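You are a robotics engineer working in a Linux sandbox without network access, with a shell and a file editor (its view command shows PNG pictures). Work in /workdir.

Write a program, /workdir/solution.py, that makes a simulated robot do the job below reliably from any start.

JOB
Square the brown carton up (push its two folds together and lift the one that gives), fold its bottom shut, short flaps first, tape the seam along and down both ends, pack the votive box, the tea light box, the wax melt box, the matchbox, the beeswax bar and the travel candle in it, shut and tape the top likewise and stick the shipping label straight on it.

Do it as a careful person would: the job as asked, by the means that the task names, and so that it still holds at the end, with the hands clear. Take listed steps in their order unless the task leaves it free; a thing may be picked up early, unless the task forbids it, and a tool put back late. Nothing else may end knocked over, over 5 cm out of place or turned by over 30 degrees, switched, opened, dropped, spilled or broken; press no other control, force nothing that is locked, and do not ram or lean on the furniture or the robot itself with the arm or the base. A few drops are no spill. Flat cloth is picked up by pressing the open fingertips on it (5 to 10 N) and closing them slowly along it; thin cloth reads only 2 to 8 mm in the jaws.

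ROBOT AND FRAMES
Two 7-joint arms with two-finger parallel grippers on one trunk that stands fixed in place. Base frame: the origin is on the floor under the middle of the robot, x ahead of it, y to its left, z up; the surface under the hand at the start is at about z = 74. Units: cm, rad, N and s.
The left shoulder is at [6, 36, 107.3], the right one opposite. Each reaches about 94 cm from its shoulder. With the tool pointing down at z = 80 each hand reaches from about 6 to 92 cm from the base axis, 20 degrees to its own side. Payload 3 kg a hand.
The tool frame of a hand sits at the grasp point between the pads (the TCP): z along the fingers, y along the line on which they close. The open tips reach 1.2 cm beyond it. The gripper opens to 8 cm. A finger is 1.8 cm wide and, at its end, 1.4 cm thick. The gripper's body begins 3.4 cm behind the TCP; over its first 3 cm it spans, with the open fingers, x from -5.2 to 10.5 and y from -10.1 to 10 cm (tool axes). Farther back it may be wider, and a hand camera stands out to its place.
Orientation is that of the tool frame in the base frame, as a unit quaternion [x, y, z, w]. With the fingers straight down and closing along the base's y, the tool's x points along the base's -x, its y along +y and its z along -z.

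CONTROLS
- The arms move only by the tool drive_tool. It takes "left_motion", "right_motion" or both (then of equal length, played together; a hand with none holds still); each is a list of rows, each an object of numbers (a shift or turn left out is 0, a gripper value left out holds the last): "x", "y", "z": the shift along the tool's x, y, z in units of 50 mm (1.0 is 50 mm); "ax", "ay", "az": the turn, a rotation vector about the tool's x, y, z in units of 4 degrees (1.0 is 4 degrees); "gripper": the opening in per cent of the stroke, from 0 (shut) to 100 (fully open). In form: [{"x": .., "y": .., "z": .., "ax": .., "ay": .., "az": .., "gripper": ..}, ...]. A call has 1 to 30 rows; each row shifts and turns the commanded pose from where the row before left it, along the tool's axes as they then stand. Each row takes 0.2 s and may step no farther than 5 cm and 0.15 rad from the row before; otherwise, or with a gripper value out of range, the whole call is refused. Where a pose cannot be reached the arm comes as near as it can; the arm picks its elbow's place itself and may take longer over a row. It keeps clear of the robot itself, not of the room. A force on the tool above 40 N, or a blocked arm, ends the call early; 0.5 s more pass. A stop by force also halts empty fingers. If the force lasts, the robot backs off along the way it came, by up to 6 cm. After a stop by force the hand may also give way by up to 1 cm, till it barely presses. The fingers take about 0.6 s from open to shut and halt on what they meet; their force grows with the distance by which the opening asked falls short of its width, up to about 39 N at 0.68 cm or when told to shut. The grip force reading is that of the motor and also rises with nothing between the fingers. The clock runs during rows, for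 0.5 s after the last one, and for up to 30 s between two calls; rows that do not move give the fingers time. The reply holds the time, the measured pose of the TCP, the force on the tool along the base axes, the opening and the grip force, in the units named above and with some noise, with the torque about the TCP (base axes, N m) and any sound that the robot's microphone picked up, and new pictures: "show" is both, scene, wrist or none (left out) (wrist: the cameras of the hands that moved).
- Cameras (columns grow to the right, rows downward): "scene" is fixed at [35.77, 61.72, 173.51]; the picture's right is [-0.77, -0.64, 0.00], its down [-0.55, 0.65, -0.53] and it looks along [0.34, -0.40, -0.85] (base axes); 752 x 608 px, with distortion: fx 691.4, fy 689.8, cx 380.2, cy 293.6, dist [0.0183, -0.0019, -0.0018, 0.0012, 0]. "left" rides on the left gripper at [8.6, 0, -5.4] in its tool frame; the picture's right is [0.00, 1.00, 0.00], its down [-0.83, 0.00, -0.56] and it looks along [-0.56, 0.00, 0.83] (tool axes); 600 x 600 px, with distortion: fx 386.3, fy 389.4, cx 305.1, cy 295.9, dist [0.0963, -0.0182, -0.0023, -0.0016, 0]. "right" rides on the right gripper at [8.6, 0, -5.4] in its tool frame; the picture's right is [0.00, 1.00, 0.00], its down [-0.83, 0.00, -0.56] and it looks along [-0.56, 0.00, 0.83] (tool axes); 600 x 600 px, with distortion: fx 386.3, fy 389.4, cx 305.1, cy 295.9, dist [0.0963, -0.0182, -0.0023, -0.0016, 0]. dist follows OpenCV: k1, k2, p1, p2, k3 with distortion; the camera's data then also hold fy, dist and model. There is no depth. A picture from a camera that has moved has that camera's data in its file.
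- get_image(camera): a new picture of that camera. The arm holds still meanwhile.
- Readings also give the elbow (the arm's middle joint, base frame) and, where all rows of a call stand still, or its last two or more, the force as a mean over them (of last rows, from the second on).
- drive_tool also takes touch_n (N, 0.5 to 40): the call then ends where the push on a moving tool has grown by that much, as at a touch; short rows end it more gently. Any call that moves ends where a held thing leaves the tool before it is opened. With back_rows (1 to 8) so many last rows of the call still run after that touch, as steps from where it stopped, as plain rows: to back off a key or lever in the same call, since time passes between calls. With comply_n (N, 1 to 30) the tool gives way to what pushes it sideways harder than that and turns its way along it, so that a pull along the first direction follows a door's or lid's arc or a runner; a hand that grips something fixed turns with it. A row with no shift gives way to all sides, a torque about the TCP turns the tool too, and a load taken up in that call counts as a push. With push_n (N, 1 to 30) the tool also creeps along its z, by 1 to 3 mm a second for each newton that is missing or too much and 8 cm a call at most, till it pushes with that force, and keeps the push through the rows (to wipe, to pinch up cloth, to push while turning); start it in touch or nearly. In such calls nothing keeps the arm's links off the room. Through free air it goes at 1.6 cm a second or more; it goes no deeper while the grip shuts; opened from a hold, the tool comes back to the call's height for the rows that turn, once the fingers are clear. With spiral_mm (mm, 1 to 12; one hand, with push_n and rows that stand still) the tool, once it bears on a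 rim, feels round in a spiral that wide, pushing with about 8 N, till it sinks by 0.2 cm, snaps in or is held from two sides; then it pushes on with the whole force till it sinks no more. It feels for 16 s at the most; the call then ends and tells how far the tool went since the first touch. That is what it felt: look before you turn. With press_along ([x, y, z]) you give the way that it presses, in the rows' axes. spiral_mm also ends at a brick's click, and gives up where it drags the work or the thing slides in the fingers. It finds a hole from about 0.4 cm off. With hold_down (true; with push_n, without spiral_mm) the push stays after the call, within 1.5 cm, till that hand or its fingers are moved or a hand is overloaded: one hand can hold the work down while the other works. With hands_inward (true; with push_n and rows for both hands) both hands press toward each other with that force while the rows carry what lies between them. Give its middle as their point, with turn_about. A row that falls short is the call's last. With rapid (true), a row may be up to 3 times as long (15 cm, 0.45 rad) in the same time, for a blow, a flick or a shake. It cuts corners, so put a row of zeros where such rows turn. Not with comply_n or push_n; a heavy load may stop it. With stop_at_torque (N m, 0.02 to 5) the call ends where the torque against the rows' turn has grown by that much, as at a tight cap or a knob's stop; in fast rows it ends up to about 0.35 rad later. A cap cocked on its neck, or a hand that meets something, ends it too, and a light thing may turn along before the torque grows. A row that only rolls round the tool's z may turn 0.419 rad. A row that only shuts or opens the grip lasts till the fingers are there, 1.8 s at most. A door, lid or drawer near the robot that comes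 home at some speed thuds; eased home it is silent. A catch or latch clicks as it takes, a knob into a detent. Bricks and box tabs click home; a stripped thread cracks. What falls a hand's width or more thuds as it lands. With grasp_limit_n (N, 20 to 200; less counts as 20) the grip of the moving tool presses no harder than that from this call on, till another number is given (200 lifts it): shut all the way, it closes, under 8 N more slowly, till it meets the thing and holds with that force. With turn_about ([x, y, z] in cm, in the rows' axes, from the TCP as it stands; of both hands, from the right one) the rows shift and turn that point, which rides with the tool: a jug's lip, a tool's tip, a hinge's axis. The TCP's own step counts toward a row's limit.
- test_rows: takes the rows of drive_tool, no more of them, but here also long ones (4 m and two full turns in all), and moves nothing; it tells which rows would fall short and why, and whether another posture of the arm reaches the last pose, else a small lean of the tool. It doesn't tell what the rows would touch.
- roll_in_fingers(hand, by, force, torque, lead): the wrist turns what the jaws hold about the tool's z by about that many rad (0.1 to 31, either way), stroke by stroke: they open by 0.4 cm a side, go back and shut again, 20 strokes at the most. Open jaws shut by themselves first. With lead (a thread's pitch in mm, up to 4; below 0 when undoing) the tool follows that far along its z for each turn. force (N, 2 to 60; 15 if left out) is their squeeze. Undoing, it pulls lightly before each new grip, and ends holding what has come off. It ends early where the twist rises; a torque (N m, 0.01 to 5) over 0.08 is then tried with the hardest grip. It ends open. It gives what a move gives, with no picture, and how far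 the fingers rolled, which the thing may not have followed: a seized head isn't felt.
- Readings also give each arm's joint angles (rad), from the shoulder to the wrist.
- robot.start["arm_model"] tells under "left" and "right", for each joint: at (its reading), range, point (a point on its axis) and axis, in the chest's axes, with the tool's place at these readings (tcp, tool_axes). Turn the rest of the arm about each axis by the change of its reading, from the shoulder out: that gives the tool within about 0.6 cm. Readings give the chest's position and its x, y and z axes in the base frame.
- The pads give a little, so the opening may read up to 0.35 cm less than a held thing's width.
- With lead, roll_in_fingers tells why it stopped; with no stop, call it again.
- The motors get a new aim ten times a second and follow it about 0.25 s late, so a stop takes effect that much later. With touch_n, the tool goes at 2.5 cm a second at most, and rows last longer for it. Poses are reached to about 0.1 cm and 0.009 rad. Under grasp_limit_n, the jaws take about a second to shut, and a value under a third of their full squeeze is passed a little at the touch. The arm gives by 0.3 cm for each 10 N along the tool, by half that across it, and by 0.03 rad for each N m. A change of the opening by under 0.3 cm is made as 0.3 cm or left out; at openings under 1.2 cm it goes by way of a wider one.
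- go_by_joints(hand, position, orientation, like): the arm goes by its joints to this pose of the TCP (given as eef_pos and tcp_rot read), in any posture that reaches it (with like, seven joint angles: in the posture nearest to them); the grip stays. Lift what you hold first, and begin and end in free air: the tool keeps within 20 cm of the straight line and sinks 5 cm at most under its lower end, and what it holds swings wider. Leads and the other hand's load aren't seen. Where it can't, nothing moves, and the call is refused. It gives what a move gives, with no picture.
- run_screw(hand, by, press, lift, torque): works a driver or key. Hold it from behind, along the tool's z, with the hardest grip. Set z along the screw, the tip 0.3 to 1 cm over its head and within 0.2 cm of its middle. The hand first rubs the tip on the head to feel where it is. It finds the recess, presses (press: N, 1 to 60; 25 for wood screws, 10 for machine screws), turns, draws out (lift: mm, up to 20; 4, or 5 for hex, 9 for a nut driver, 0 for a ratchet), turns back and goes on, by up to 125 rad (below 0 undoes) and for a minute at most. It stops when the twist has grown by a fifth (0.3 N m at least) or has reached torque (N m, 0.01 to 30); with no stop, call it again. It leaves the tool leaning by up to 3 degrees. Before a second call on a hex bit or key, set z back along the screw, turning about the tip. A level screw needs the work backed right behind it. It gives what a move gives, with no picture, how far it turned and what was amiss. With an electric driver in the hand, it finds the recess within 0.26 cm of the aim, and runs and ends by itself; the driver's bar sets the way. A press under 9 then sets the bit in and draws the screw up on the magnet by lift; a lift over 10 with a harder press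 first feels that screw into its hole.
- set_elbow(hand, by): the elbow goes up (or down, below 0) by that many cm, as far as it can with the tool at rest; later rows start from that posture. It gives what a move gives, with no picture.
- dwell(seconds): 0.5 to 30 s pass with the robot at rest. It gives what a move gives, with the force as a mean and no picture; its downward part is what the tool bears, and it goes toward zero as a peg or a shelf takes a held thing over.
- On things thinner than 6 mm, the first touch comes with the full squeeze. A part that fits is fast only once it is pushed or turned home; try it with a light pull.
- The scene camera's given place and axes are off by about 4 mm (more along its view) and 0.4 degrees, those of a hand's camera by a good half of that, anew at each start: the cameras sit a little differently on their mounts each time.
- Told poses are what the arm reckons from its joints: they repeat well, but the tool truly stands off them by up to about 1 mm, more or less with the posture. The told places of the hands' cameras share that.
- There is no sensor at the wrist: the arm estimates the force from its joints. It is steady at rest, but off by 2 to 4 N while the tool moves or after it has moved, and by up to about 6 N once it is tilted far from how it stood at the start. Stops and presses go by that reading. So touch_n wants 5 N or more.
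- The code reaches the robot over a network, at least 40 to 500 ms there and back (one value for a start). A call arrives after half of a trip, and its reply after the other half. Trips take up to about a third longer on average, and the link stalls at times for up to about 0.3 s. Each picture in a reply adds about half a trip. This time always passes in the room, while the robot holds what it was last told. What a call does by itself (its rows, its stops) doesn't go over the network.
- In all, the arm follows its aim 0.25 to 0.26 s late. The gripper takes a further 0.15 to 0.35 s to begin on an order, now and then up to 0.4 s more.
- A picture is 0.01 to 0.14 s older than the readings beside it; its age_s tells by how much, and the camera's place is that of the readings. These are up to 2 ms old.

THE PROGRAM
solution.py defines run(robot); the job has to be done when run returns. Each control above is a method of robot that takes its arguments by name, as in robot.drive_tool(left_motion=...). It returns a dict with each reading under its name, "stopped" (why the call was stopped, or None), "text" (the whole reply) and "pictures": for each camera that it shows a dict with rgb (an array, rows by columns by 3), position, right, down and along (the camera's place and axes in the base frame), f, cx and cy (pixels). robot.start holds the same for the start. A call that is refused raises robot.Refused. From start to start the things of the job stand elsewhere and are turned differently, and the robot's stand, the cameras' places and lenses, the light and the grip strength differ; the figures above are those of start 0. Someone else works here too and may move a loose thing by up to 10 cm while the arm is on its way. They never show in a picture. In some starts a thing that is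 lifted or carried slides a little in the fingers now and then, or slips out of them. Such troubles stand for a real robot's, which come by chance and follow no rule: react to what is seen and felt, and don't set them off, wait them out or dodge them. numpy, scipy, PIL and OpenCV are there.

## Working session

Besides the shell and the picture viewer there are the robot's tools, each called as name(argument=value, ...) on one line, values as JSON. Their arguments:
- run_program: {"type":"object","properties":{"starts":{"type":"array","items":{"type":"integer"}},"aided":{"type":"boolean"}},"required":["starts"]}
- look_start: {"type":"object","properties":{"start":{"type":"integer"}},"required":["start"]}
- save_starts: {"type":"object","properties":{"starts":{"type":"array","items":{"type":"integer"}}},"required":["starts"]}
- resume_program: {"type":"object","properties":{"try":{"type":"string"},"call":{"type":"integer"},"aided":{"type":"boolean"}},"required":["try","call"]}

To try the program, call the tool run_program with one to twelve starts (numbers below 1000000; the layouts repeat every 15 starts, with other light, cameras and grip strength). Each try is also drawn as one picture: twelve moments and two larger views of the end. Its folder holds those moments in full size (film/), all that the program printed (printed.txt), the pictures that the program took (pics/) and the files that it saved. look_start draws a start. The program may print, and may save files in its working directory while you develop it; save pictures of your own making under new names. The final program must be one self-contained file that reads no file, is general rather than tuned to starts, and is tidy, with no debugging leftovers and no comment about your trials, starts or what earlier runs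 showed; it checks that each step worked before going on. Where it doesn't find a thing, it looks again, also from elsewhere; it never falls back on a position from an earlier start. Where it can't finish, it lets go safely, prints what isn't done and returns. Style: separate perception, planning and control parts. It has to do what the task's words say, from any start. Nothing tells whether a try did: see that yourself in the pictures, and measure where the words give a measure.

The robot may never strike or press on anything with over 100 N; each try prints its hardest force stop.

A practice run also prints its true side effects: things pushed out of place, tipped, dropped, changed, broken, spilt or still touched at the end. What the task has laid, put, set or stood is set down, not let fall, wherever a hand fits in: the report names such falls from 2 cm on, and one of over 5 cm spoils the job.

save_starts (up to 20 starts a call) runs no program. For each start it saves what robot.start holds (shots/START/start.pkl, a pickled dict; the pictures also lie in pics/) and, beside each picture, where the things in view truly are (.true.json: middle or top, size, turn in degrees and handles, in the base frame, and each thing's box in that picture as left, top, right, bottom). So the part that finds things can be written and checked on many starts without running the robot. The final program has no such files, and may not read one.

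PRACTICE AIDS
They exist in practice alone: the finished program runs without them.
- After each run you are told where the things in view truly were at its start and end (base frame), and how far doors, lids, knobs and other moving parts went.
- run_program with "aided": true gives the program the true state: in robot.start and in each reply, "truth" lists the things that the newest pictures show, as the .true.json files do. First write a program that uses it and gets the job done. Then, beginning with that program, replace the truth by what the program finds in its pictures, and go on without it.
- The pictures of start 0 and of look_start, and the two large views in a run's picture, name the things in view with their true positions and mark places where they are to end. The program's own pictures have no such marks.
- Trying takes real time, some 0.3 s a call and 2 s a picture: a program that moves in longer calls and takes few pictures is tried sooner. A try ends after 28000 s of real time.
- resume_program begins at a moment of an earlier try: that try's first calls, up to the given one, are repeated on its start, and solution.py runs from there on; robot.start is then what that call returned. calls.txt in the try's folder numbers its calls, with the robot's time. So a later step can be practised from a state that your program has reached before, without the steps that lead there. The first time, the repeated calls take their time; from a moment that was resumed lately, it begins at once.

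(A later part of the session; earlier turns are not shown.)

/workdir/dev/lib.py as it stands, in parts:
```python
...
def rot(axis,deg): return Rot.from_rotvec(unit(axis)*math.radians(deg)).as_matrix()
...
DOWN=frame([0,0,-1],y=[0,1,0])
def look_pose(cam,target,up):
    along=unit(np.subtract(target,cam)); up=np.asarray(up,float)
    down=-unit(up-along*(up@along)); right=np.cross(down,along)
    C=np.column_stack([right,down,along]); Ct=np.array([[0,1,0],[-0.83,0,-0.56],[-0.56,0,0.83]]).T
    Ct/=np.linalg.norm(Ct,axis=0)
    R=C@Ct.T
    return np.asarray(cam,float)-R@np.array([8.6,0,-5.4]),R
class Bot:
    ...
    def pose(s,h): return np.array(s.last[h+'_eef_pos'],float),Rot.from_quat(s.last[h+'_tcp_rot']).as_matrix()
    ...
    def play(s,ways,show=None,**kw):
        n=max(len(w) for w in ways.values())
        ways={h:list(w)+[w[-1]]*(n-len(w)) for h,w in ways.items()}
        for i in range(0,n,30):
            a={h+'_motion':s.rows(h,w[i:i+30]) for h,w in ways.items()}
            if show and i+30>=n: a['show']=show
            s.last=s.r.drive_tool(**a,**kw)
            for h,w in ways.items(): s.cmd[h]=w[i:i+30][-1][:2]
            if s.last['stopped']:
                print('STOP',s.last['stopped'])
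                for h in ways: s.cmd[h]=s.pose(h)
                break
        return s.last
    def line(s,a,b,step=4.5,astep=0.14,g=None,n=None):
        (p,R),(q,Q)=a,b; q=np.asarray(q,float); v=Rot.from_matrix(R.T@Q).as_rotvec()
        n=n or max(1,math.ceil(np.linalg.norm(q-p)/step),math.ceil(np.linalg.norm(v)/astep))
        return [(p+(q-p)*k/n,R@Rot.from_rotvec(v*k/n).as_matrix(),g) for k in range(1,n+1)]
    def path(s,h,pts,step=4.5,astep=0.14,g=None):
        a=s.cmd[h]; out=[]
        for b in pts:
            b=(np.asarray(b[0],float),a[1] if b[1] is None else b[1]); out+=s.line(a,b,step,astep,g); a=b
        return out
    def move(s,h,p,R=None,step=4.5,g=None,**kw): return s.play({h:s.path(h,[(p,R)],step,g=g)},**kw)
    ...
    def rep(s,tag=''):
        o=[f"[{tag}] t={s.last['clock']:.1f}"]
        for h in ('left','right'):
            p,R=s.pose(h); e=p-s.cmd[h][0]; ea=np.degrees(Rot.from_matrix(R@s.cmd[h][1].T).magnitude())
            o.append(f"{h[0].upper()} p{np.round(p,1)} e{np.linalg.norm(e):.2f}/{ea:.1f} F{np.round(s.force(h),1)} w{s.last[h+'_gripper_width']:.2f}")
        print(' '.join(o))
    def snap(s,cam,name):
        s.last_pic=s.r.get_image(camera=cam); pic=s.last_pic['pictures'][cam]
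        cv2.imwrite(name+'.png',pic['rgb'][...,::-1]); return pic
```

run_program(starts=[1], aided=true)

```text
start 1: the program ran to its end; ended at 39 s after 26 calls; force stops 0; side effects: none; picture: runs/002_start1/film.png
truly, at the start (base frame, cm): brown carton middle [73.0, 18.0, 74.2], turned -90.0 degrees; votive box middle [73.2, 57.1, 76.1], turned 25.0 degrees; brown carton inside top [68.5, 18.0, 82.3], turned -90.0 degrees; tea light box middle [73.5, 46.4, 75.7], turned -29.0 degrees; wax melt box middle [85.4, 47.4, 75.4], turned -173.0 degrees; matchbox middle [67.3, 34.0, 74.9], turned -155.0 degrees; beeswax bar middle [86.1, 36.8, 75.1], turned -153.0 degrees; travel candle middle [65.2, 56.2, 75.8], turned 12.0 degrees; shipping label middle [77.5, -34.0, 81.5], turned -90.0 degrees; red tape gun middle [73.9, -19.1, 76.9], turned 10.0 degrees; brown carton right bottom flap middle [64.3, -1.0, 74.5], turned to -0.0 degrees (shut 90.0, open 0.0); brown carton right wall middle [73.0, -1.0, 74.5], turned to 2.0 degrees (shut 90.0, open 0.0); brown carton back bottom flap middle [63.9, 2.0, 75.1], turned to 0.0 degrees (shut 90.0, open 0.0); brown carton back wall middle [73.0, 2.0, 75.1], turned to 178.0 degrees (shut 90.0, open 0.0); brown carton right top flap middle [81.7, -1.0, 74.5], turned to -0.0 degrees (shut 90.0, open 0.0); brown carton back top flap middle [82.1, 2.0, 75.1], turned to 0.0 degrees (shut 90.0, open 0.0)
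truly, at the end (base frame, cm): brown carton middle [73.0, 18.0, 74.2], turned -90.0 degrees; votive box middle [73.2, 57.1, 76.1], turned 25.0 degrees; brown carton inside top [68.5, 18.0, 82.3], turned -90.0 degrees; tea light box middle [73.5, 46.4, 75.7], turned -29.0 degrees; wax melt box middle [85.4, 47.4, 75.4], turned -173.0 degrees; matchbox middle [67.3, 34.0, 74.9], turned -155.0 degrees; beeswax bar middle [86.1, 36.8, 75.1], turned -153.0 degrees; travel candle middle [65.2, 56.2, 75.8], turned 12.0 degrees; shipping label middle [77.5, -34.0, 81.5], turned -90.0 degrees; brown carton back bottom flap middle [63.9, 2.0, 75.1], turned to 0.0 degrees (shut 90.0, open 0.0); brown carton right bottom flap middle [64.3, -1.0, 74.5], turned to -0.0 degrees (shut 90.0, open 0.0); brown carton back wall middle [73.0, 2.0, 75.1], turned to 178.0 degrees (shut 90.0, open 0.0); brown carton right wall middle [73.0, -1.0, 74.5], turned to 2.0 degrees (shut 90.0, open 0.0); brown carton front bottom flap middle [63.9, 18.0, 74.2], turned to 0.0 degrees (shut 90.0, open 0.0); brown carton left bottom flap middle [64.3, 21.0, 74.8], turned to 0.0 degrees (shut 90.0, open 0.0); brown carton left wall middle [73.0, 21.0, 74.8], turned to 2.0 degrees (shut 90.0, open 0.0)
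truly, parts that move: brown carton right bottom flap turns from 90 (shut) to 0 (open) degrees: -0 at the start, -0 to -0 on the way, -0 at the end; brown carton right wall turns from 90 (shut) to 0 (open) degrees: 2 at the start, 2 to 2 on the way, 2 at the end; brown carton back bottom flap turns from 90 (shut) to 0 (open) degrees: 0 at the start, 0 to 0 on the way, 0 at the end; brown carton back wall turns from 90 (shut) to 0 (open) degrees: 178 at the start, 178 to 178 on the way, 178 at the end; brown carton right top flap turns from 90 (shut) to 0 (open) degrees: -0 at the start, -0 to -0 on the way, -0 at the end; brown carton back top flap turns from 90 (shut) to 0 (open) degrees: 0 at the start, 0 to 0 on the way, 0 at the end; brown carton front bottom flap turns from 90 (shut) to 0 (open) degrees: 0 at the start, 0 to 0 on the way, 0 at the end; brown carton left bottom flap turns from 90 (shut) to 0 (open) degrees: 0 at the start, 0 to 0 on the way, 0 at the end
/workdir/runs/002_start1 ['Refused', 'start']
[start] t=0.0 L p[ 49.7  43.2 106.9] e0.00/0.0 F[0. 0. 0.] w8.00 R p[ 67.8 -10.7 105. ] e0.00/0.0 F[0. 0. 0.] w8.00
[l] t=0.9 L p[ 50.  45. 105.] e0.03/0.3 F[-0.2 -2.7  1.6] w8.00 R p[ 67.8 -10.7 105. ] e0.03/0.0 F[-0.1  0.2  0.7] w8.00
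[gun_top] t=5.1 L p[ 50.  45. 105.] e0.05/0.2 F[0.2 0.  0.6] w8.00 R p[ 75.6 -16.7  96. ] e2.96/7.4 F[ 0.4 -1.6  0.5] w8.00
[nose_top] t=10.4 L p[ 50.  45. 105.] e0.04/0.2 F[ 1.2  1.8 -0.6] w8.00 R p[ 77.3 -16.8  85.9] e11.95/9.0 F[-0.8  0.4 -0.7] w8.00
[nose_a] t=17.3 L p[ 50.  45. 105.] e0.04/0.2 F[0.2 0.  2.7] w8.00 R p[69.5 -7.8 89.2] e12.21/8.9 F[-0.4 -0.2  3.1] w8.00
[gun_b] t=22.5 L p[ 50.  45. 105.] e0.03/0.2 F[1.  0.7 0.8] w8.00 R p[57.5 -5.8 90.1] e12.70/9.1 F[-1.4 -1.3  3.2] w8.00
[label] t=30.1 L p[ 50.  45. 105.] e0.05/0.2 F[-0.6  2.2  0.8] w8.00 R p[ 55.8 -35.7  87.3] e12.52/9.1 F[-0.8 -0.4  4.9] w8.00
[sheet] t=37.6 L p[ 50.  45. 105.] e0.03/0.2 F[ 1.9 -2.  -0.8] w8.00 R p[ 63.6   6.4 103.7] e14.60/9.1 F[-2.   0.   3.3] w8.00
clock: 37.6
left_eef_pos: [49.97, 44.99, 105.01]
left_tcp_rot: [-0.001, 1.0, -0.001, -0.001]
left_force: [1.9, -2.0, -0.8]
left_mean force: [1.77, -1.98, -0.84]
left_torque: [-0.04, 0.11, -0.14]
left_gripper_width: 8.0
left_finger_force: 0.0
left_joint angles: [-0.213, -0.271, 0.01, 2.424, 0.005, 0.99, -0.204]
left_elbow: [5.5, 35.79, 139.99]
right_eef_pos: [63.63, 6.38, 103.73]
right_tcp_rot: [0.001, 0.954, 0.001, 0.3]
right_force: [-2.0, 0.0, 3.3]
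right_mean force: [-1.96, 0.1, 3.18]
right_torque: [0.08, -0.04, -0.17]
right_gripper_width: 8.0
right_finger_force: 0.0
right_joint angles: [1.799, 1.07, -1.412, 1.787, 1.009, 0.726, 0.164]
right_elbow: [7.5, -6.49, 121.29]
right joints allow a turn about the tool's z of: [1.92, -4.712]
chest position: [-0.0, -0.01, 107.29]
chest axes: [[1.0, 0.0, 0.0], [0.0, 1.0, 0.0], [0.0, 0.0, 1.0]]
taken
```

```bash
cd /workdir; ls runs/002_start1 runs/002_start1/pics runs/002_start1/film; head -c 1500 runs/002_start1/calls.txt; cat > dev/mont.py <<'E'
import sys,cv2,numpy as np
# usage: mont.py cols width files...
cols=int(sys.argv[1]); W=int(sys.argv[2]); ims=[]
for f in sys.argv[3:]:
    crop=None
    if ':' in f: f,c=f.split(':'); crop=[int(v) for v in c.split(',')]
    im=cv2.imread(f)
    if crop: im=im[crop[1]:crop[3],crop[0]:crop[2]]
    im=cv2.resize(im,(W,int(im.shape[0]*W/im.shape[1])),interpolation=cv2.INTER_AREA if W<im.shape[1] else cv2.INTER_CUBIC)
    cv2.putText(im,f.split('/')[-1][:-4],(3,14),0,0.45,(0,255,255),1); ims.append(im)
rows=[]
for i in range(0,len(ims),cols):
    r=ims[i:i+cols]; H=max(x.shape[0] for x in r); o=np.zeros((H,W*cols,3),np.uint8)
    for k,x in enumerate(r): o[:x.shape[0],k*W:(k+1)*W]=x
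    rows.append(o)
cv2.imwrite('/workdir/dev/m.png',np.vstack(rows))
E
cd runs/002_start1; python3 ../../dev/mont.py 3 500 gun_top.png nose_top.png nose_a.png gun_b.png label.png sheet.png
```

```text
runs/002_start1:
calls.txt
film
film.png
gun_b.png
gun_top.png
label.png
nose_a.png
nose_top.png
pics
printed.txt
sc.png
sheet.png
solution.py

runs/002_start1/film:
00_0s.png
01_5s.png
02_5s.png
03_10s.png
04_16s.png
05_21s.png
06_21s.png
07_27s.png
08_36s.png
09_39s.png
10_39s.png
11_39s.png

runs/002_start1/pics:
000_left.json
000_left.png
000_right.json
000_right.png
000_scene.json
000_scene.png
006_right.json
006_right.png
011_right.json
011_right.png
016_right.json
016_right.png
021_right.json
021_right.png
026_right.json
026_right.png
031_right.json
031_right.png
032_scene.json
032_scene.png
1 0.9 s drive_tool
2 1.9 s drive_tool
3 3.7 s drive_tool
4 5.1 s drive_tool
5 5.4 s get_image
6 7.0 s drive_tool
7 8.3 s drive_tool
8 10.4 s drive_tool
9 10.8 s get_image
10 12.7 s drive_tool
11 15.8 s drive_tool
12 17.3 s drive_tool
13 17.6 s get_image
14 19.2 s drive_tool
15 21.0 s drive_tool
16 22.5 s drive_tool
17 22.8 s get_image
18 24.5 s drive_tool
19 27.2 s drive_tool
20 30.1 s drive_tool
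21 30.4 s get_image
22 32.2 s drive_tool
23 35.8 s drive_tool
24 37.6 s drive_tool
25 38.0 s get_image
26 38.6 s get_image
```

View /workdir/dev/m.png

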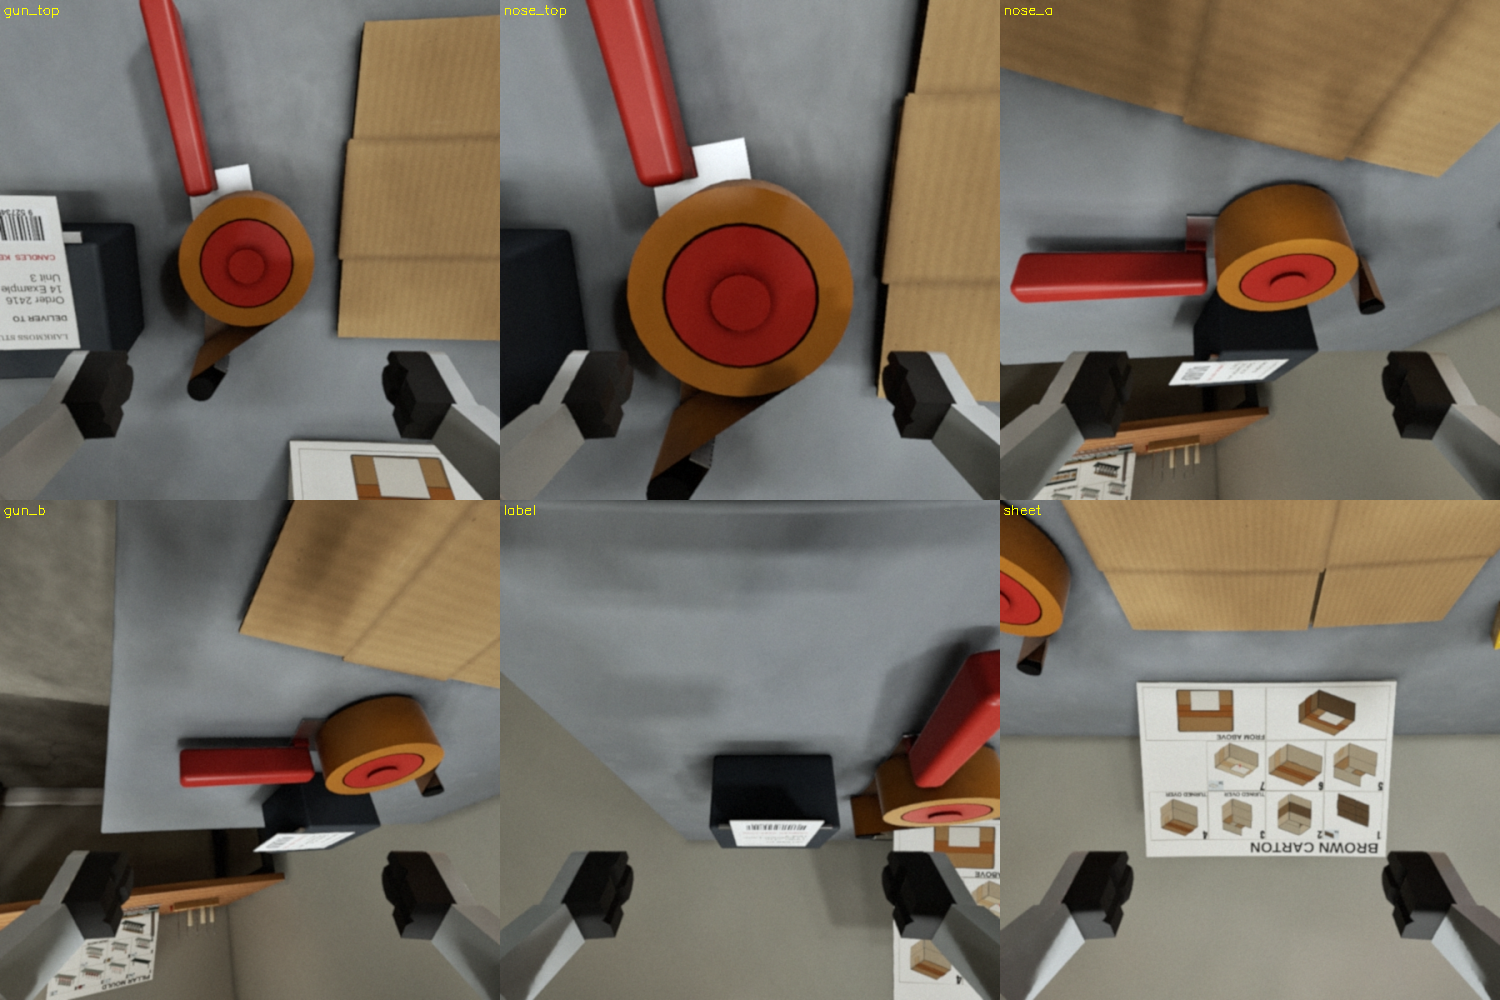

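```bash
cd /workdir; cat > dev/kin.py <<'E'
import numpy as np, math
from scipy.spatial.transform import Rotation as Rot
def _exp(w,a):
    x,y,z=w; c,s=math.cos(a),math.sin(a); C=1-c
    return np.array([[c+x*x*C,x*y*C-z*s,x*z*C+y*s],[y*x*C+z*s,c+y*y*C,y*z*C-x*s],[z*x*C-y*s,z*y*C+x*s,c+z*z*C]])
def logR(R):
    v=np.array([R[2,1]-R[1,2],R[0,2]-R[2,0],R[1,0]-R[0,1]])/2; s=np.linalg.norm(v); c=(np.trace(R)-1)/2
    if c<-0.9: return Rot.from_matrix(R).as_rotvec()
    return v if s<1e-9 else v/s*math.atan2(s,c)
class Arm:
    def __init__(s,start,h):
        m=start['arm_model'][h]; o=np.array(start['chest position'])
        s.q0=np.array(m['at']); s.lo,s.hi=np.array(m['range']).T
        s.P=np.array(m['point'])+o; s.A=np.array(m['axis']); s.A/=np.linalg.norm(s.A,axis=1)[:,None]
        s.tcp=np.array(m['tcp'])+o; s.R0=Rot.from_matrix(np.array(m['tool_axes']).T).as_matrix()
    def fk(s,q):
        R=np.eye(3); t=np.zeros(3); P=np.zeros((7,3)); A=np.zeros((7,3))
        for i in range(7):
            P[i]=R@s.P[i]+t; A[i]=R@s.A[i]
            E=_exp(s.A[i],q[i]-s.q0[i]); t=t+R@(s.P[i]-E@s.P[i]); R=R@E
        return R@s.tcp+t,R@s.R0,P,A
    def ik(s,p,R,q,margin=0.05,it=60,center=0.0):
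        q=np.clip(np.array(q,float),s.lo+margin,s.hi-margin)
        for k in range(it):
            x,X,P,A=s.fk(q); e=np.r_[(p-x)/30,logR(R@X.T)]
            if np.linalg.norm(e)<5e-4 and (center==0 or k>it//2): break
            J=np.vstack([np.cross(A,x-P).T/30,A.T]); free=np.ones(7,bool)
            for _ in range(3):
                Jf=J*free; G=Jf.T@np.linalg.inv(Jf@Jf.T+1e-3*np.eye(6)); d=G@e
                if center and k<it//2:
                    u=(q-(s.lo+s.hi)/2)/((s.hi-s.lo)/2); d+=(np.eye(7)-G@Jf)@(-center*u**5*free)
                bad=((q+d>s.hi-margin)&(d>0)|(q+d<s.lo+margin)&(d<0))&free&((q>s.hi-margin-1e-6)|(q<s.lo+margin+1e-6))
                if not bad.any(): break
                free&=~bad
            n=np.abs(d).max(); q=np.clip(q+d*min(1,0.3/max(n,1e-9)),s.lo+margin,s.hi-margin)
        x,X,P,A=s.fk(q)
        return q,np.linalg.norm(p-x),np.degrees(np.linalg.norm(logR(R@X.T)))
    def margin(s,q): return np.minimum(q-s.lo,s.hi-q)
E
cat > dev/t.py <<'E'
import pickle,sys; sys.path.insert(0,'dev')
from kin import *; from lib import *
np.set_printoptions(precision=2,suppress=True,linewidth=150)
st=pickle.load(open('shots/0/start.pkl','rb'))
a=Arm(st,'right'); x,X,P,A=a.fk([1.799, 1.07, -1.412, 1.787, 1.009, 0.726, 0.164]); print(x,Rot.from_matrix(X).as_quat(),P[3])
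for h in ('left','right'):
  a=Arm(st,h); x,X,P,A=a.fk(np.zeros(7)); print(h,x,X.T.ravel(),'\n',np.hstack([P,A]))
for s in range(15):
    st=pickle.load(open(f'shots/{s}/start.pkl','rb')); print(s,st['arm_model']['left']['point'][0],st['chest position'],st['left_eef_pos'],st['right_eef_pos'],st['left_tcp_rot'],st['right_tcp_rot'], st['pictures']['scene']['position'],st['pictures']['scene']['f'],st['pictures']['left']['f'],st['pictures']['right']['rgb'].shape)
E
python3 dev/t.py
```

```text
[ 63.62   6.42 103.78] [0.   0.95 0.   0.3 ] [  7.51  -6.55 121.31]
left [ -2.81  36.   197.99] [ 1.  0.  0. -0.  1. -0. -0.  0.  1.] 
 [[  5.99  36.   107.28   0.     0.    -1.  ]
 [  5.99  36.   107.28  -0.     1.     0.  ]
 [  5.99  36.   138.88   0.     0.    -1.  ]
 [ 14.24  36.   138.88  -0.     1.     0.  ]
 [  5.99  36.   177.28   0.    -0.    -1.  ]
 [  5.99  36.   177.28  -0.     1.     0.  ]
 [ -2.81  36.   187.99   0.    -0.    -1.  ]]
right [ -2.81 -36.01 197.98] [ 1.  0.  0. -0.  1.  0. -0. -0.  1.] 
 [[  5.99 -36.   107.28   0.     0.     1.  ]
 [  5.99 -36.   107.28   0.     1.     0.  ]
 [  5.99 -36.   138.88   0.     0.     1.  ]
 [ 14.24 -36.   138.88   0.     1.     0.  ]
 [  6.   -36.01 177.28   0.    -0.     1.  ]
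 [  6.   -36.01 177.28  -0.     1.     0.  ]
 [ -2.8  -36.   187.98  -0.    -0.     1.  ]]
0 [6.0, 36.0, 0.0] [-0.01, 0.0, 107.28] [44.43, 44.49, 101.72] [59.91, -3.45, 105.33] [0.0, 1.0, 0.0, 0.0] [0.0, 1.0, 0.0, 0.0] [ 35.77  61.72 173.51] 691.4 386.3 (600, 600, 3)
1 [6.0, 36.0, 0.0] [-0.0, -0.01, 107.29] [49.71, 43.16, 106.91] [67.79, -10.69, 105.0] [-0.001, 1.0, -0.001, -0.001] [0.0, 1.0, 0.0, 0.001] [ 53.07 -67.96 145.32] 745.3 386.3 (600, 600, 3)
2 [6.0, 36.0, 0.0] [0.0, -0.01, 107.29] [37.17, 38.84, 100.37] [54.75, 0.48, 101.47] [0.0, 1.0, 0.0, 0.0] [-0.001, 1.0, 0.001, 0.002] [ 47.98  90.32 144.25] 748.0 386.3 (600, 600, 3)
3 [6.0, 36.0, 0.0] [0.01, -0.01, 107.3] [43.64, 28.5, 101.26] [56.82, -13.6, 108.0] [0.0, 1.0, 0.0, 0.0] [-0.001, 1.0, 0.0, 0.0] [ 55.12  66.54 170.8 ] 632.7 386.3 (600, 600, 3)
4 [6.0, 36.0, 0.0] [-0.01, -0.0, 107.31] [54.61, 41.74, 101.17] [68.29, -11.54, 104.7] [0.0, 1.0, 0.0, 0.0] [-0.001, 1.0, 0.0, 0.001] [  17.84 -132.1   195.72] 833.5 386.3 (600, 600, 3)
5 [6.0, 36.0, 0.0] [0.0, -0.01, 107.31] [41.08, 42.12, 108.29] [48.03, -6.84, 99.8] [0.002, 1.0, 0.0, -0.001] [-0.001, 1.0, 0.0, 0.001] [ 46.06  88.78 152.36] 747.4 386.3 (600, 600, 3)
6 [6.0, 36.0, 0.0] [0.02, 0.0, 107.3] [42.0, 52.45, 104.09] [48.27, 4.41, 102.97] [0.0, 1.0, 0.0, 0.0] [0.0, 1.0, 0.0, 0.0] [ 36.32 100.16 153.14] 785.3 386.3 (600, 600, 3)
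7 [6.0, 36.0, 0.0] [-0.01, 0.01, 107.3] [50.0, 32.58, 102.27] [51.45, -12.86, 105.23] [0.0, 1.0, 0.0, 0.0] [0.0, 1.0, 0.0, 0.0] [ 50.68  58.19 170.05] 599.9 386.3 (600, 600, 3)
8 [6.0, 36.0, 0.0] [-0.02, -0.01, 107.3] [42.73, 32.22, 101.55] [54.15, -10.14, 105.27] [0.0, 1.0, 0.0, 0.0] [0.0, 1.0, 0.0, 0.0] [ 59.63 -73.86 156.  ] 532.6 386.3 (600, 600, 3)
9 [6.0, 36.0, 0.0] [0.01, -0.0, 107.31] [49.42, 29.01, 104.56] [40.75, -5.24, 108.26] [-0.001, 1.0, 0.0, 0.0] [0.0, 1.0, 0.0, 0.0] [ 33.38 -78.83 191.14] 799.3 386.3 (600, 600, 3)
10 [6.0, 36.0, 0.0] [0.01, 0.01, 107.3] [40.04, 36.33, 103.99] [61.76, -10.84, 105.38] [0.001, 1.0, 0.0, -0.002] [0.001, 1.0, 0.0, 0.0] [ 43.2   63.89 165.69] 678.0 386.3 (600, 600, 3)
11 [6.0, 36.0, 0.0] [-0.0, 0.0, 107.28] [46.95, 40.25, 105.47] [56.11, -10.4, 97.98] [-0.001, 1.0, 0.0, 0.0] [0.0, 1.0, 0.0, 0.0] [-15.75 177.54 213.23] 833.5 386.3 (600, 600, 3)
12 [6.0, 36.0, 0.0] [0.01, -0.0, 107.29] [52.93, 31.0, 102.14] [40.86, -4.1, 105.72] [0.0, 1.0, 0.0, 0.0] [-0.001, 1.0, 0.0, 0.001] [ 33.55 -53.73 164.9 ] 626.1 386.3 (600, 600, 3)
13 [6.0, 36.0, 0.0] [0.01, 0.0, 107.29] [54.69, 39.96, 100.08] [58.03, -3.9, 107.46] [-0.001, 1.0, 0.0, -0.001] [0.0, 1.0, 0.0, 0.0] [ 54.64 -65.53 157.08] 587.0 386.3 (600, 600, 3)
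14 [6.0, 36.0, 0.0] [-0.0, 0.0, 107.3] [56.91, 38.91, 99.53] [49.89, -12.28, 107.42] [0.0, 1.0, 0.0, 0.0] [0.0, 1.0, 0.0, 0.0] [ 40.82 -65.35 157.42] 570.4 386.3 (600, 600, 3)
```

```bash
cd /workdir; cat >> dev/lib.py <<'E'
import json
def load_pic(base):
    d=json.load(open(base+'.json')); d['rgb']=cv2.imread(base+'.png')[...,::-1].copy(); return d
def project(pic,P):
    P=np.asarray(P,float); d=P-np.array(pic['position']); z=d@np.array(pic['along'])
    z=np.where(z>0.1,z,np.nan); x=d@np.array(pic['right'])/z; y=d@np.array(pic['down'])/z
    k1,k2,p1,p2,k3=pic.get('dist',[0]*5); r=x*x+y*y; r=np.where(r<2.2,r,np.nan); g=1+k1*r+k2*r*r+k3*r**3
    return np.stack([pic['f']*(x*g+2*p1*x*y+p2*(r+2*x*x))+pic['cx'],pic.get('fy',pic['f'])*(y*g+p1*(r+2*y*y)+2*p2*x*y)+pic['cy']],-1)
def rays(pic,uv):
    K=np.array([[pic['f'],0,pic['cx']],[0,pic.get('fy',pic['f']),pic['cy']],[0,0,1]])
    n=cv2.undistortPoints(np.asarray(uv,float).reshape(-1,1,2),K,np.array(pic.get('dist',[0]*5),float)).reshape(-1,2)
    return n[:,:1]*np.array(pic['right'])+n[:,1:]*np.array(pic['down'])+np.array(pic['along'])
def rectify(pic,o,u,v,ur,vr,res=20,grid=True):
    "plane o+a*u+b*v; a to the right, b upward"
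    a=np.arange(ur[0],ur[1],1/res); b=np.arange(vr[1],vr[0],-1/res); A,B=np.meshgrid(a,b)
    uv=np.nan_to_num(project(pic,np.asarray(o,float)+A[...,None]*np.asarray(u,float)+B[...,None]*np.asarray(v,float)),nan=-9).astype(np.float32)
    im=cv2.remap(pic['rgb'],uv[...,0],uv[...,1],cv2.INTER_CUBIC)[...,::-1].copy()
    if grid:
        for x in range(math.ceil(ur[0]),int(ur[1])+1):
            for y in range(math.ceil(vr[0]),int(vr[1])+1):
                cv2.circle(im,(int((x-ur[0])*res),int((vr[1]-y)*res)),2 if x%5==0 and y%5==0 else 1,(0,255,0) if x%5==0 or y%5==0 else (255,255,0),-1)
        for x in range(math.ceil(ur[0]),int(ur[1])+1):
            if x%5==0: cv2.putText(im,str(x),(int((x-ur[0])*res),im.shape[0]-4),0,0.45,(0,0,255),1)
        for y in range(math.ceil(vr[0]),int(vr[1])+1):
            if y%5==0: cv2.putText(im,str(y),(2,int((vr[1]-y)*res)),0,0.45,(0,0,255),1)
    return im
E
python3 - <<'E'
import re
s=open('/workdir/dev/lib.py').read()
s=s.replace("""                break
        return s.last""","""                break
            for h in ways:
                p,R=s.pose(h)
                if np.linalg.norm(p-s.cmd[h][0])>1.2 or Rot.from_matrix(R.T@s.cmd[h][1]).magnitude()>0.12:
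                    print('SHORT',h,np.round(s.cmd[h][0],1),np.round(p,1),[l for l in s.last['text'].split('\\n') if not l.startswith(('left','right','chest','clock'))]); s.cmd[h]=(p,R)
        return s.last""")
open('/workdir/dev/lib.py','w').write(s)
E
cat > solution.py <<'E'
import sys,os
sys.path.insert(0,'/workdir/dev')
from lib import *
def run(robot):
    b=Bot(robot); b.rep('start')
    b.move('right',[50,-25,103],DOWN)
    # left hand shown to the right camera
    p,R=look_pose([50,-22,102],[50,18,102],[0,0,-1])
    b.move('right',p,R); b.rep('r')
    for name,a in [('h0',0),('h1',-90),('h2',90)]:
        b.move('left',[50,18,92],rot([0,0,1],a)@DOWN,g=8 if a==0 else 4); b.rep(name); b.snap('right',name)
    b.move('left',[50,40,105],DOWN,g=8)
    b.move('right',[60,-20,103],DOWN)
    for name,p,R in [('nose1',[83,-17,83.5],rot([0,1,0],-22)@DOWN),('nose2',[80,-20,84],rot([0,0,1],50)@rot([0,1,0],-25)@DOWN),('nose3',[82,-15,84],rot([0,0,1],-60)@rot([0,1,0],-10)@DOWN)]:
        b.move('right',[p[0]-3,p[1],95],R); b.move('right',p,R); b.rep(name); b.snap('right',name)
        b.move('right',[p[0]-3,p[1],95],R)
E
```

```text
(no output)
```

run_program(starts=[1])

```text
start 1: the program ran to its end; ended at 46 s after 22 calls; force stops 0; side effects: none; picture: runs/003_start1/film.png
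truly, at the start (base frame, cm): brown carton middle [73.0, 18.0, 74.2], turned -90.0 degrees; votive box middle [73.2, 57.1, 76.1], turned 25.0 degrees; brown carton inside top [68.5, 18.0, 82.3], turned -90.0 degrees; tea light box middle [73.5, 46.4, 75.7], turned -29.0 degrees; wax melt box middle [85.4, 47.4, 75.4], turned -173.0 degrees; matchbox middle [67.3, 34.0, 74.9], turned -155.0 degrees; beeswax bar middle [86.1, 36.8, 75.1], turned -153.0 degrees; travel candle middle [65.2, 56.2, 75.8], turned 12.0 degrees; shipping label middle [77.5, -34.0, 81.5], turned -90.0 degrees; red tape gun middle [73.9, -19.1, 76.9], turned 10.0 degrees; brown carton right bottom flap middle [64.3, -1.0, 74.5], turned to -0.0 degrees (shut 90.0, open 0.0); brown carton right wall middle [73.0, -1.0, 74.5], turned to 2.0 degrees (shut 90.0, open 0.0); brown carton back bottom flap middle [63.9, 2.0, 75.1], turned to 0.0 degrees (shut 90.0, open 0.0); brown carton back wall middle [73.0, 2.0, 75.1], turned to 178.0 degrees (shut 90.0, open 0.0); brown carton right top flap middle [81.7, -1.0, 74.5], turned to -0.0 degrees (shut 90.0, open 0.0); brown carton back top flap middle [82.1, 2.0, 75.1], turned to 0.0 degrees (shut 90.0, open 0.0)
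truly, at the end (base frame, cm): brown carton middle [73.0, 18.0, 74.2], turned -90.0 degrees; votive box middle [73.2, 57.1, 76.1], turned 25.0 degrees; brown carton inside top [68.5, 18.0, 82.3], turned -90.0 degrees; tea light box middle [73.5, 46.4, 75.7], turned -29.0 degrees; wax melt box middle [85.4, 47.4, 75.4], turned -173.0 degrees; matchbox middle [67.3, 34.0, 74.9], turned -155.0 degrees; beeswax bar middle [86.1, 36.8, 75.1], turned -153.0 degrees; travel candle middle [65.2, 56.2, 75.8], turned 12.0 degrees; shipping label middle [77.5, -34.0, 81.5], turned -90.0 degrees; red tape gun middle [73.9, -19.1, 76.9], turned 10.0 degrees; brown carton right top flap middle [81.7, -1.0, 74.5], turned to -0.0 degrees (shut 90.0, open 0.0); brown carton right wall middle [73.0, -1.0, 74.5], turned to 2.0 degrees (shut 90.0, open 0.0); label feeder middle [80.1, -34.0, 77.7], turned -90.0 degrees; brown carton back top flap middle [82.1, 2.0, 75.1], turned to 0.0 degrees (shut 90.0, open 0.0); brown carton back wall middle [73.0, 2.0, 75.1], turned to 178.0 degrees (shut 90.0, open 0.0); brown carton right bottom flap middle [64.3, -1.0, 74.5], turned to -0.0 degrees (shut 90.0, open 0.0)
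truly, parts that move: brown carton right bottom flap turns from 90 (shut) to 0 (open) degrees: -0 at the start, -0 to -0 on the way, -0 at the end; brown carton right wall turns from 90 (shut) to 0 (open) degrees: 2 at the start, 2 to 2 on the way, 2 at the end; brown carton back bottom flap turns from 90 (shut) to 0 (open) degrees: 0 at the start, 0 to 0 on the way, 0 at the end; brown carton back wall turns from 90 (shut) to 0 (open) degrees: 178 at the start, 178 to 178 on the way, 178 at the end; brown carton right top flap turns from 90 (shut) to 0 (open) degrees: -0 at the start, -0 to -0 on the way, -0 at the end; brown carton back top flap turns from 90 (shut) to 0 (open) degrees: 0 at the start, 0 to 0 on the way, 0 at the end; brown carton left bottom flap turns from 90 (shut) to 0 (open) degrees: 0 at the start, 0 to 0 on the way, 0 at the end; brown carton front bottom flap turns from 90 (shut) to 0 (open) degrees: 0 at the start, 0 to 0 on the way, 0 at the end
[start] t=0.0 L p[ 49.7  43.2 106.9] e0.00/0.0 F[0. 0. 0.] w8.00 R p[ 67.8 -10.7 105. ] e0.00/0.0 F[0. 0. 0.] w8.00
[r] t=5.3 L p[ 49.7  43.2 106.9] e0.02/0.1 F[-0.8  0.4  1.4] w8.00 R p[ 50.  -12.7 106.1] e0.05/0.3 F[ 1.8 -2.6 -0.8] w8.00
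[h0] t=8.3 L p[50.  18.2 92. ] e0.16/0.2 F[0.1 2.  1.2] w8.00 R p[ 50.  -12.7 106.1] e0.02/0.3 F[ 1.2 -2.8 -0.8] w8.00
[h1] t=12.1 L p[50.  18.1 92. ] e0.11/0.4 F[0.3 1.1 0.9] w4.01 R p[ 50.  -12.7 106.1] e0.01/0.3 F[ 1.2 -3.3 -1. ] w8.00
[h2] t=18.9 L p[50. 18. 92.] e0.07/0.3 F[-0.4 -0.7  0.8] w4.01 R p[ 50.  -12.7 106.1] e0.02/0.3 F[ 1.1 -3.2 -0.8] w8.00
[nose1] t=30.1 L p[ 49.9  40.  105. ] e0.07/0.3 F[-0.6  2.   0.4] w8.00 R p[ 83.  -17.   83.5] e0.04/0.0 F[-0.5 -0.8  4. ] w8.00
[nose2] t=36.4 L p[ 49.9  40.  105. ] e0.07/0.3 F[-1.2  1.   0.9] w8.00 R p[ 80.  -20.1  84. ] e0.09/0.2 F[ 0.9 -1.3  1.5] w8.00
[nose3] t=43.7 L p[ 49.9  40.  105. ] e0.07/0.3 F[ 0.7 -0.7  0.9] w8.00 R p[ 81.9 -15.1  84. ] e0.10/0.3 F[-1.3 -0.1  1.7] w8.00
```

```bash
cd /workdir; ls runs/003_start1/pics | grep png; cat > dev/t.py <<'E'
import sys,glob; sys.path.insert(0,'dev')
from lib import *
fs=sorted(glob.glob('runs/003_start1/pics/0*_right.png'))[1:]
ims=[rectify(load_pic(f[:-4]),[50,18,92],[1,0,0],[0,0,1],(-13,13),(-3,30),20) for f in fs[:3]]
cv2.imwrite('dev/m.png',np.hstack(ims))
E
python3 dev/t.py; cp dev/m.png dev/m2.png; cd runs/003_start1;  python3 ../../dev/mont.py 3 520 nose1.png nose2.png nose3.png
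```

```text
000_left.png
000_right.png
000_scene.png
005_right.png
008_right.png
011_right.png
017_right.png
022_right.png
028_right.png
```

View /workdir/dev/m2.png

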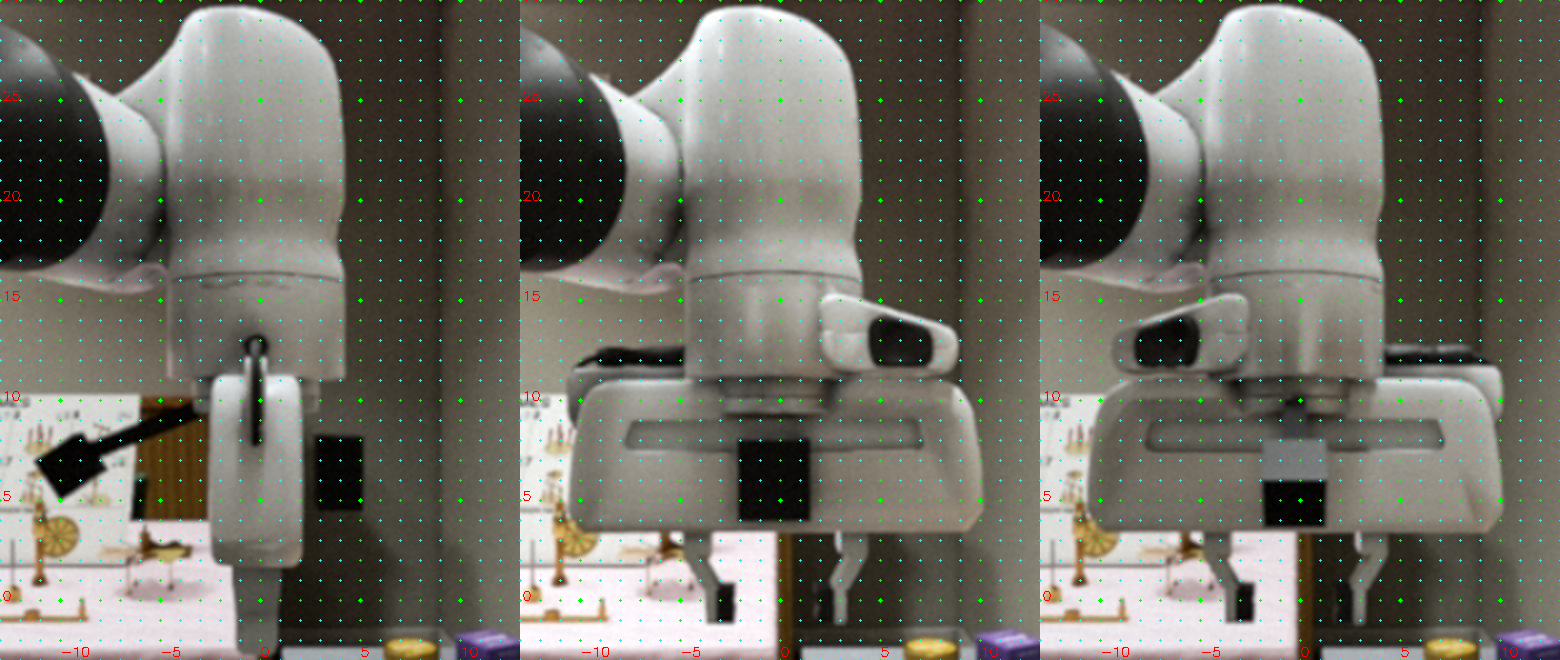

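View /workdir/dev/m.png

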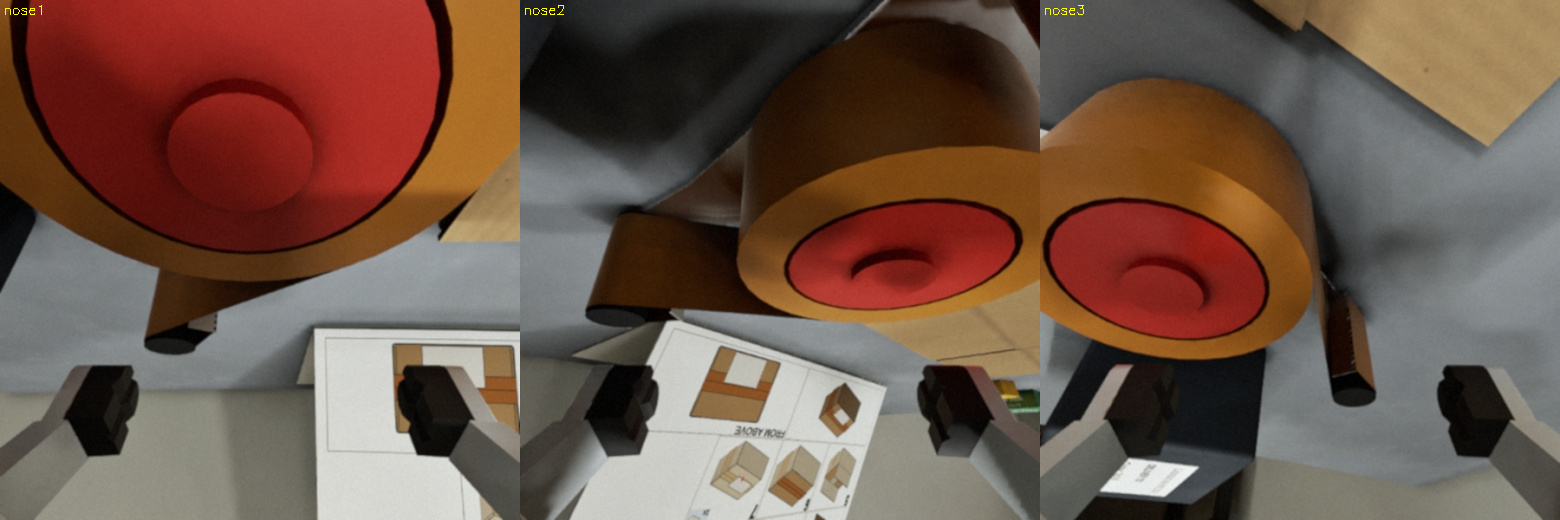

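```bash
cd /workdir; cat > dev/t.py <<'E'
import sys,glob; sys.path.insert(0,'dev')
from lib import *
o=np.array([73.9,-19.1,0]); u=rot([0,0,1],10)[:,0]; v=rot([0,0,1],10)[:,1]
def at(z): return o+[0,0,z]
a=rectify(load_pic('runs/002_start1/pics/006_right'),at(79.3),u,v,(-17,17),(-8,8),23)
b=rectify(load_pic('runs/002_start1/pics/006_right'),at(74.2),u,v,(-17,17),(-8,8),23)
W=a.shape[1]*2
ims=[rectify(load_pic(f),at(79.3),u,v,(10,17),(-8,-1),55) for f in ['runs/002_start1/pics/011_right','runs/003_start1/pics/017_right','runs/003_start1/pics/022_right','runs/003_start1/pics/028_right']]
r=np.hstack(ims); r=np.pad(r,((0,0),(0,W-r.shape[1]),(0,0)))
cv2.imwrite('dev/m.png',np.vstack([np.hstack([a,b]),r]))
E
python3 dev/t.py
```

```text
(no output)
```

View /workdir/dev/m.png

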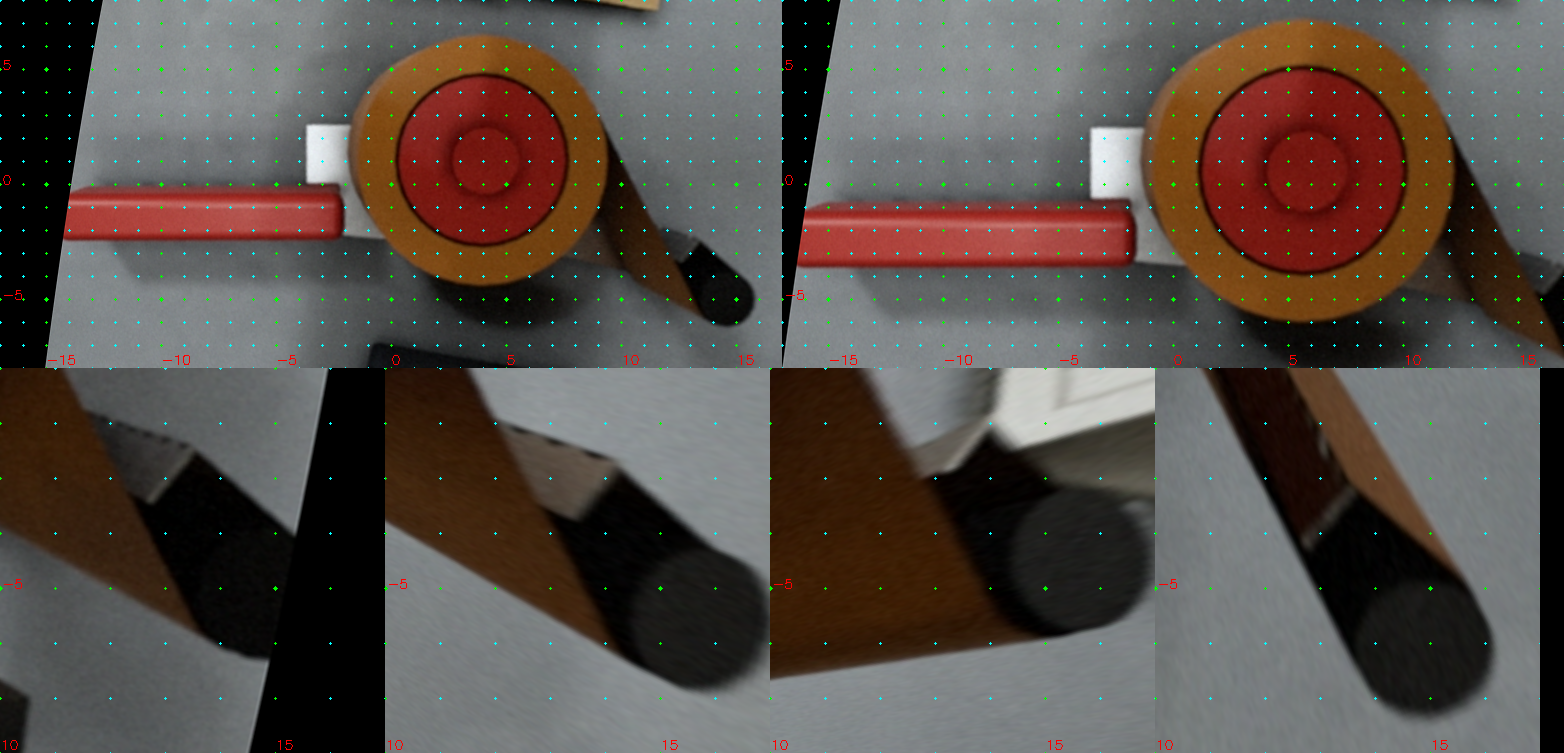

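```bash
cd /workdir; cat >> dev/lib.py <<'E'
def angles(b,cams=('scene',)):
    seen={}
    for c in cams:
        r=b.r.get_image(camera=c); T=r.get('truth',[])
        for t in (T['things'] if isinstance(T,dict) else T): seen[t['name']]=t
    o=[]
    for n,t in seen.items():
        if 'now' in t: o.append(''.join(w[0] if w not in('back','bottom') else w[:2] for w in n.split()[2:])+f"={t['now']:.0f}")
        elif n=='brown carton': o.append(f"C{t['centre']} y{t['yaw']:.0f} t{t['tilt']}")
    print('   ',' '.join(sorted(o))); return seen
E
cat > solution.py <<'E'
import sys,os
sys.path.insert(0,'/workdir/dev')
from lib import *
Z=[0,0,1];X=[1,0,0];Y=[0,1,0]
def run(robot):
    b=Bot(robot)
    RL=rot(X,-25)@rot(Z,-90)@DOWN; RR=rot(X,-10)@rot(Z,90)@DOWN
    b.play({'left':b.path('left',[([73,30.4,95],RL)],g=0),'right':b.path('right',[([70.5,-10.6,95],RR)],g=0)}); b.rep('up')
    b.play({'left':b.path('left',[([73,30.9,78],RL)]),'right':b.path('right',[([70.5,-10.6,78],RR)])}); b.rep('pre')
    b.move('left',[73,30.9,75.7],step=1);b.move('right',[70.5,-10.6,75.5],step=1); b.rep('down'); angles(b)
    b.move('right',[70.5,-8,75.5],step=0.5,touch_n=5); b.rep('touch'); angles(b)
    p0=b.cmd['right'][0].copy()
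    def arc(a): 
        a=math.radians(a); return p0+[0,16*(1-math.cos(a)),16*math.sin(a)]
    a0=0
    for a1 in (6,15,30,45,60):
        b.play({'right':[(arc(a),RR) for a in np.linspace(a0,a1,6)[1:]]}); b.rep(a1); angles(b); a0=a1
    b.move('right',arc(60)+[0,-8,4]); b.rep('rel'); angles(b)
    robot.dwell(seconds=5); angles(b)
E
```

```text
(no output)
```

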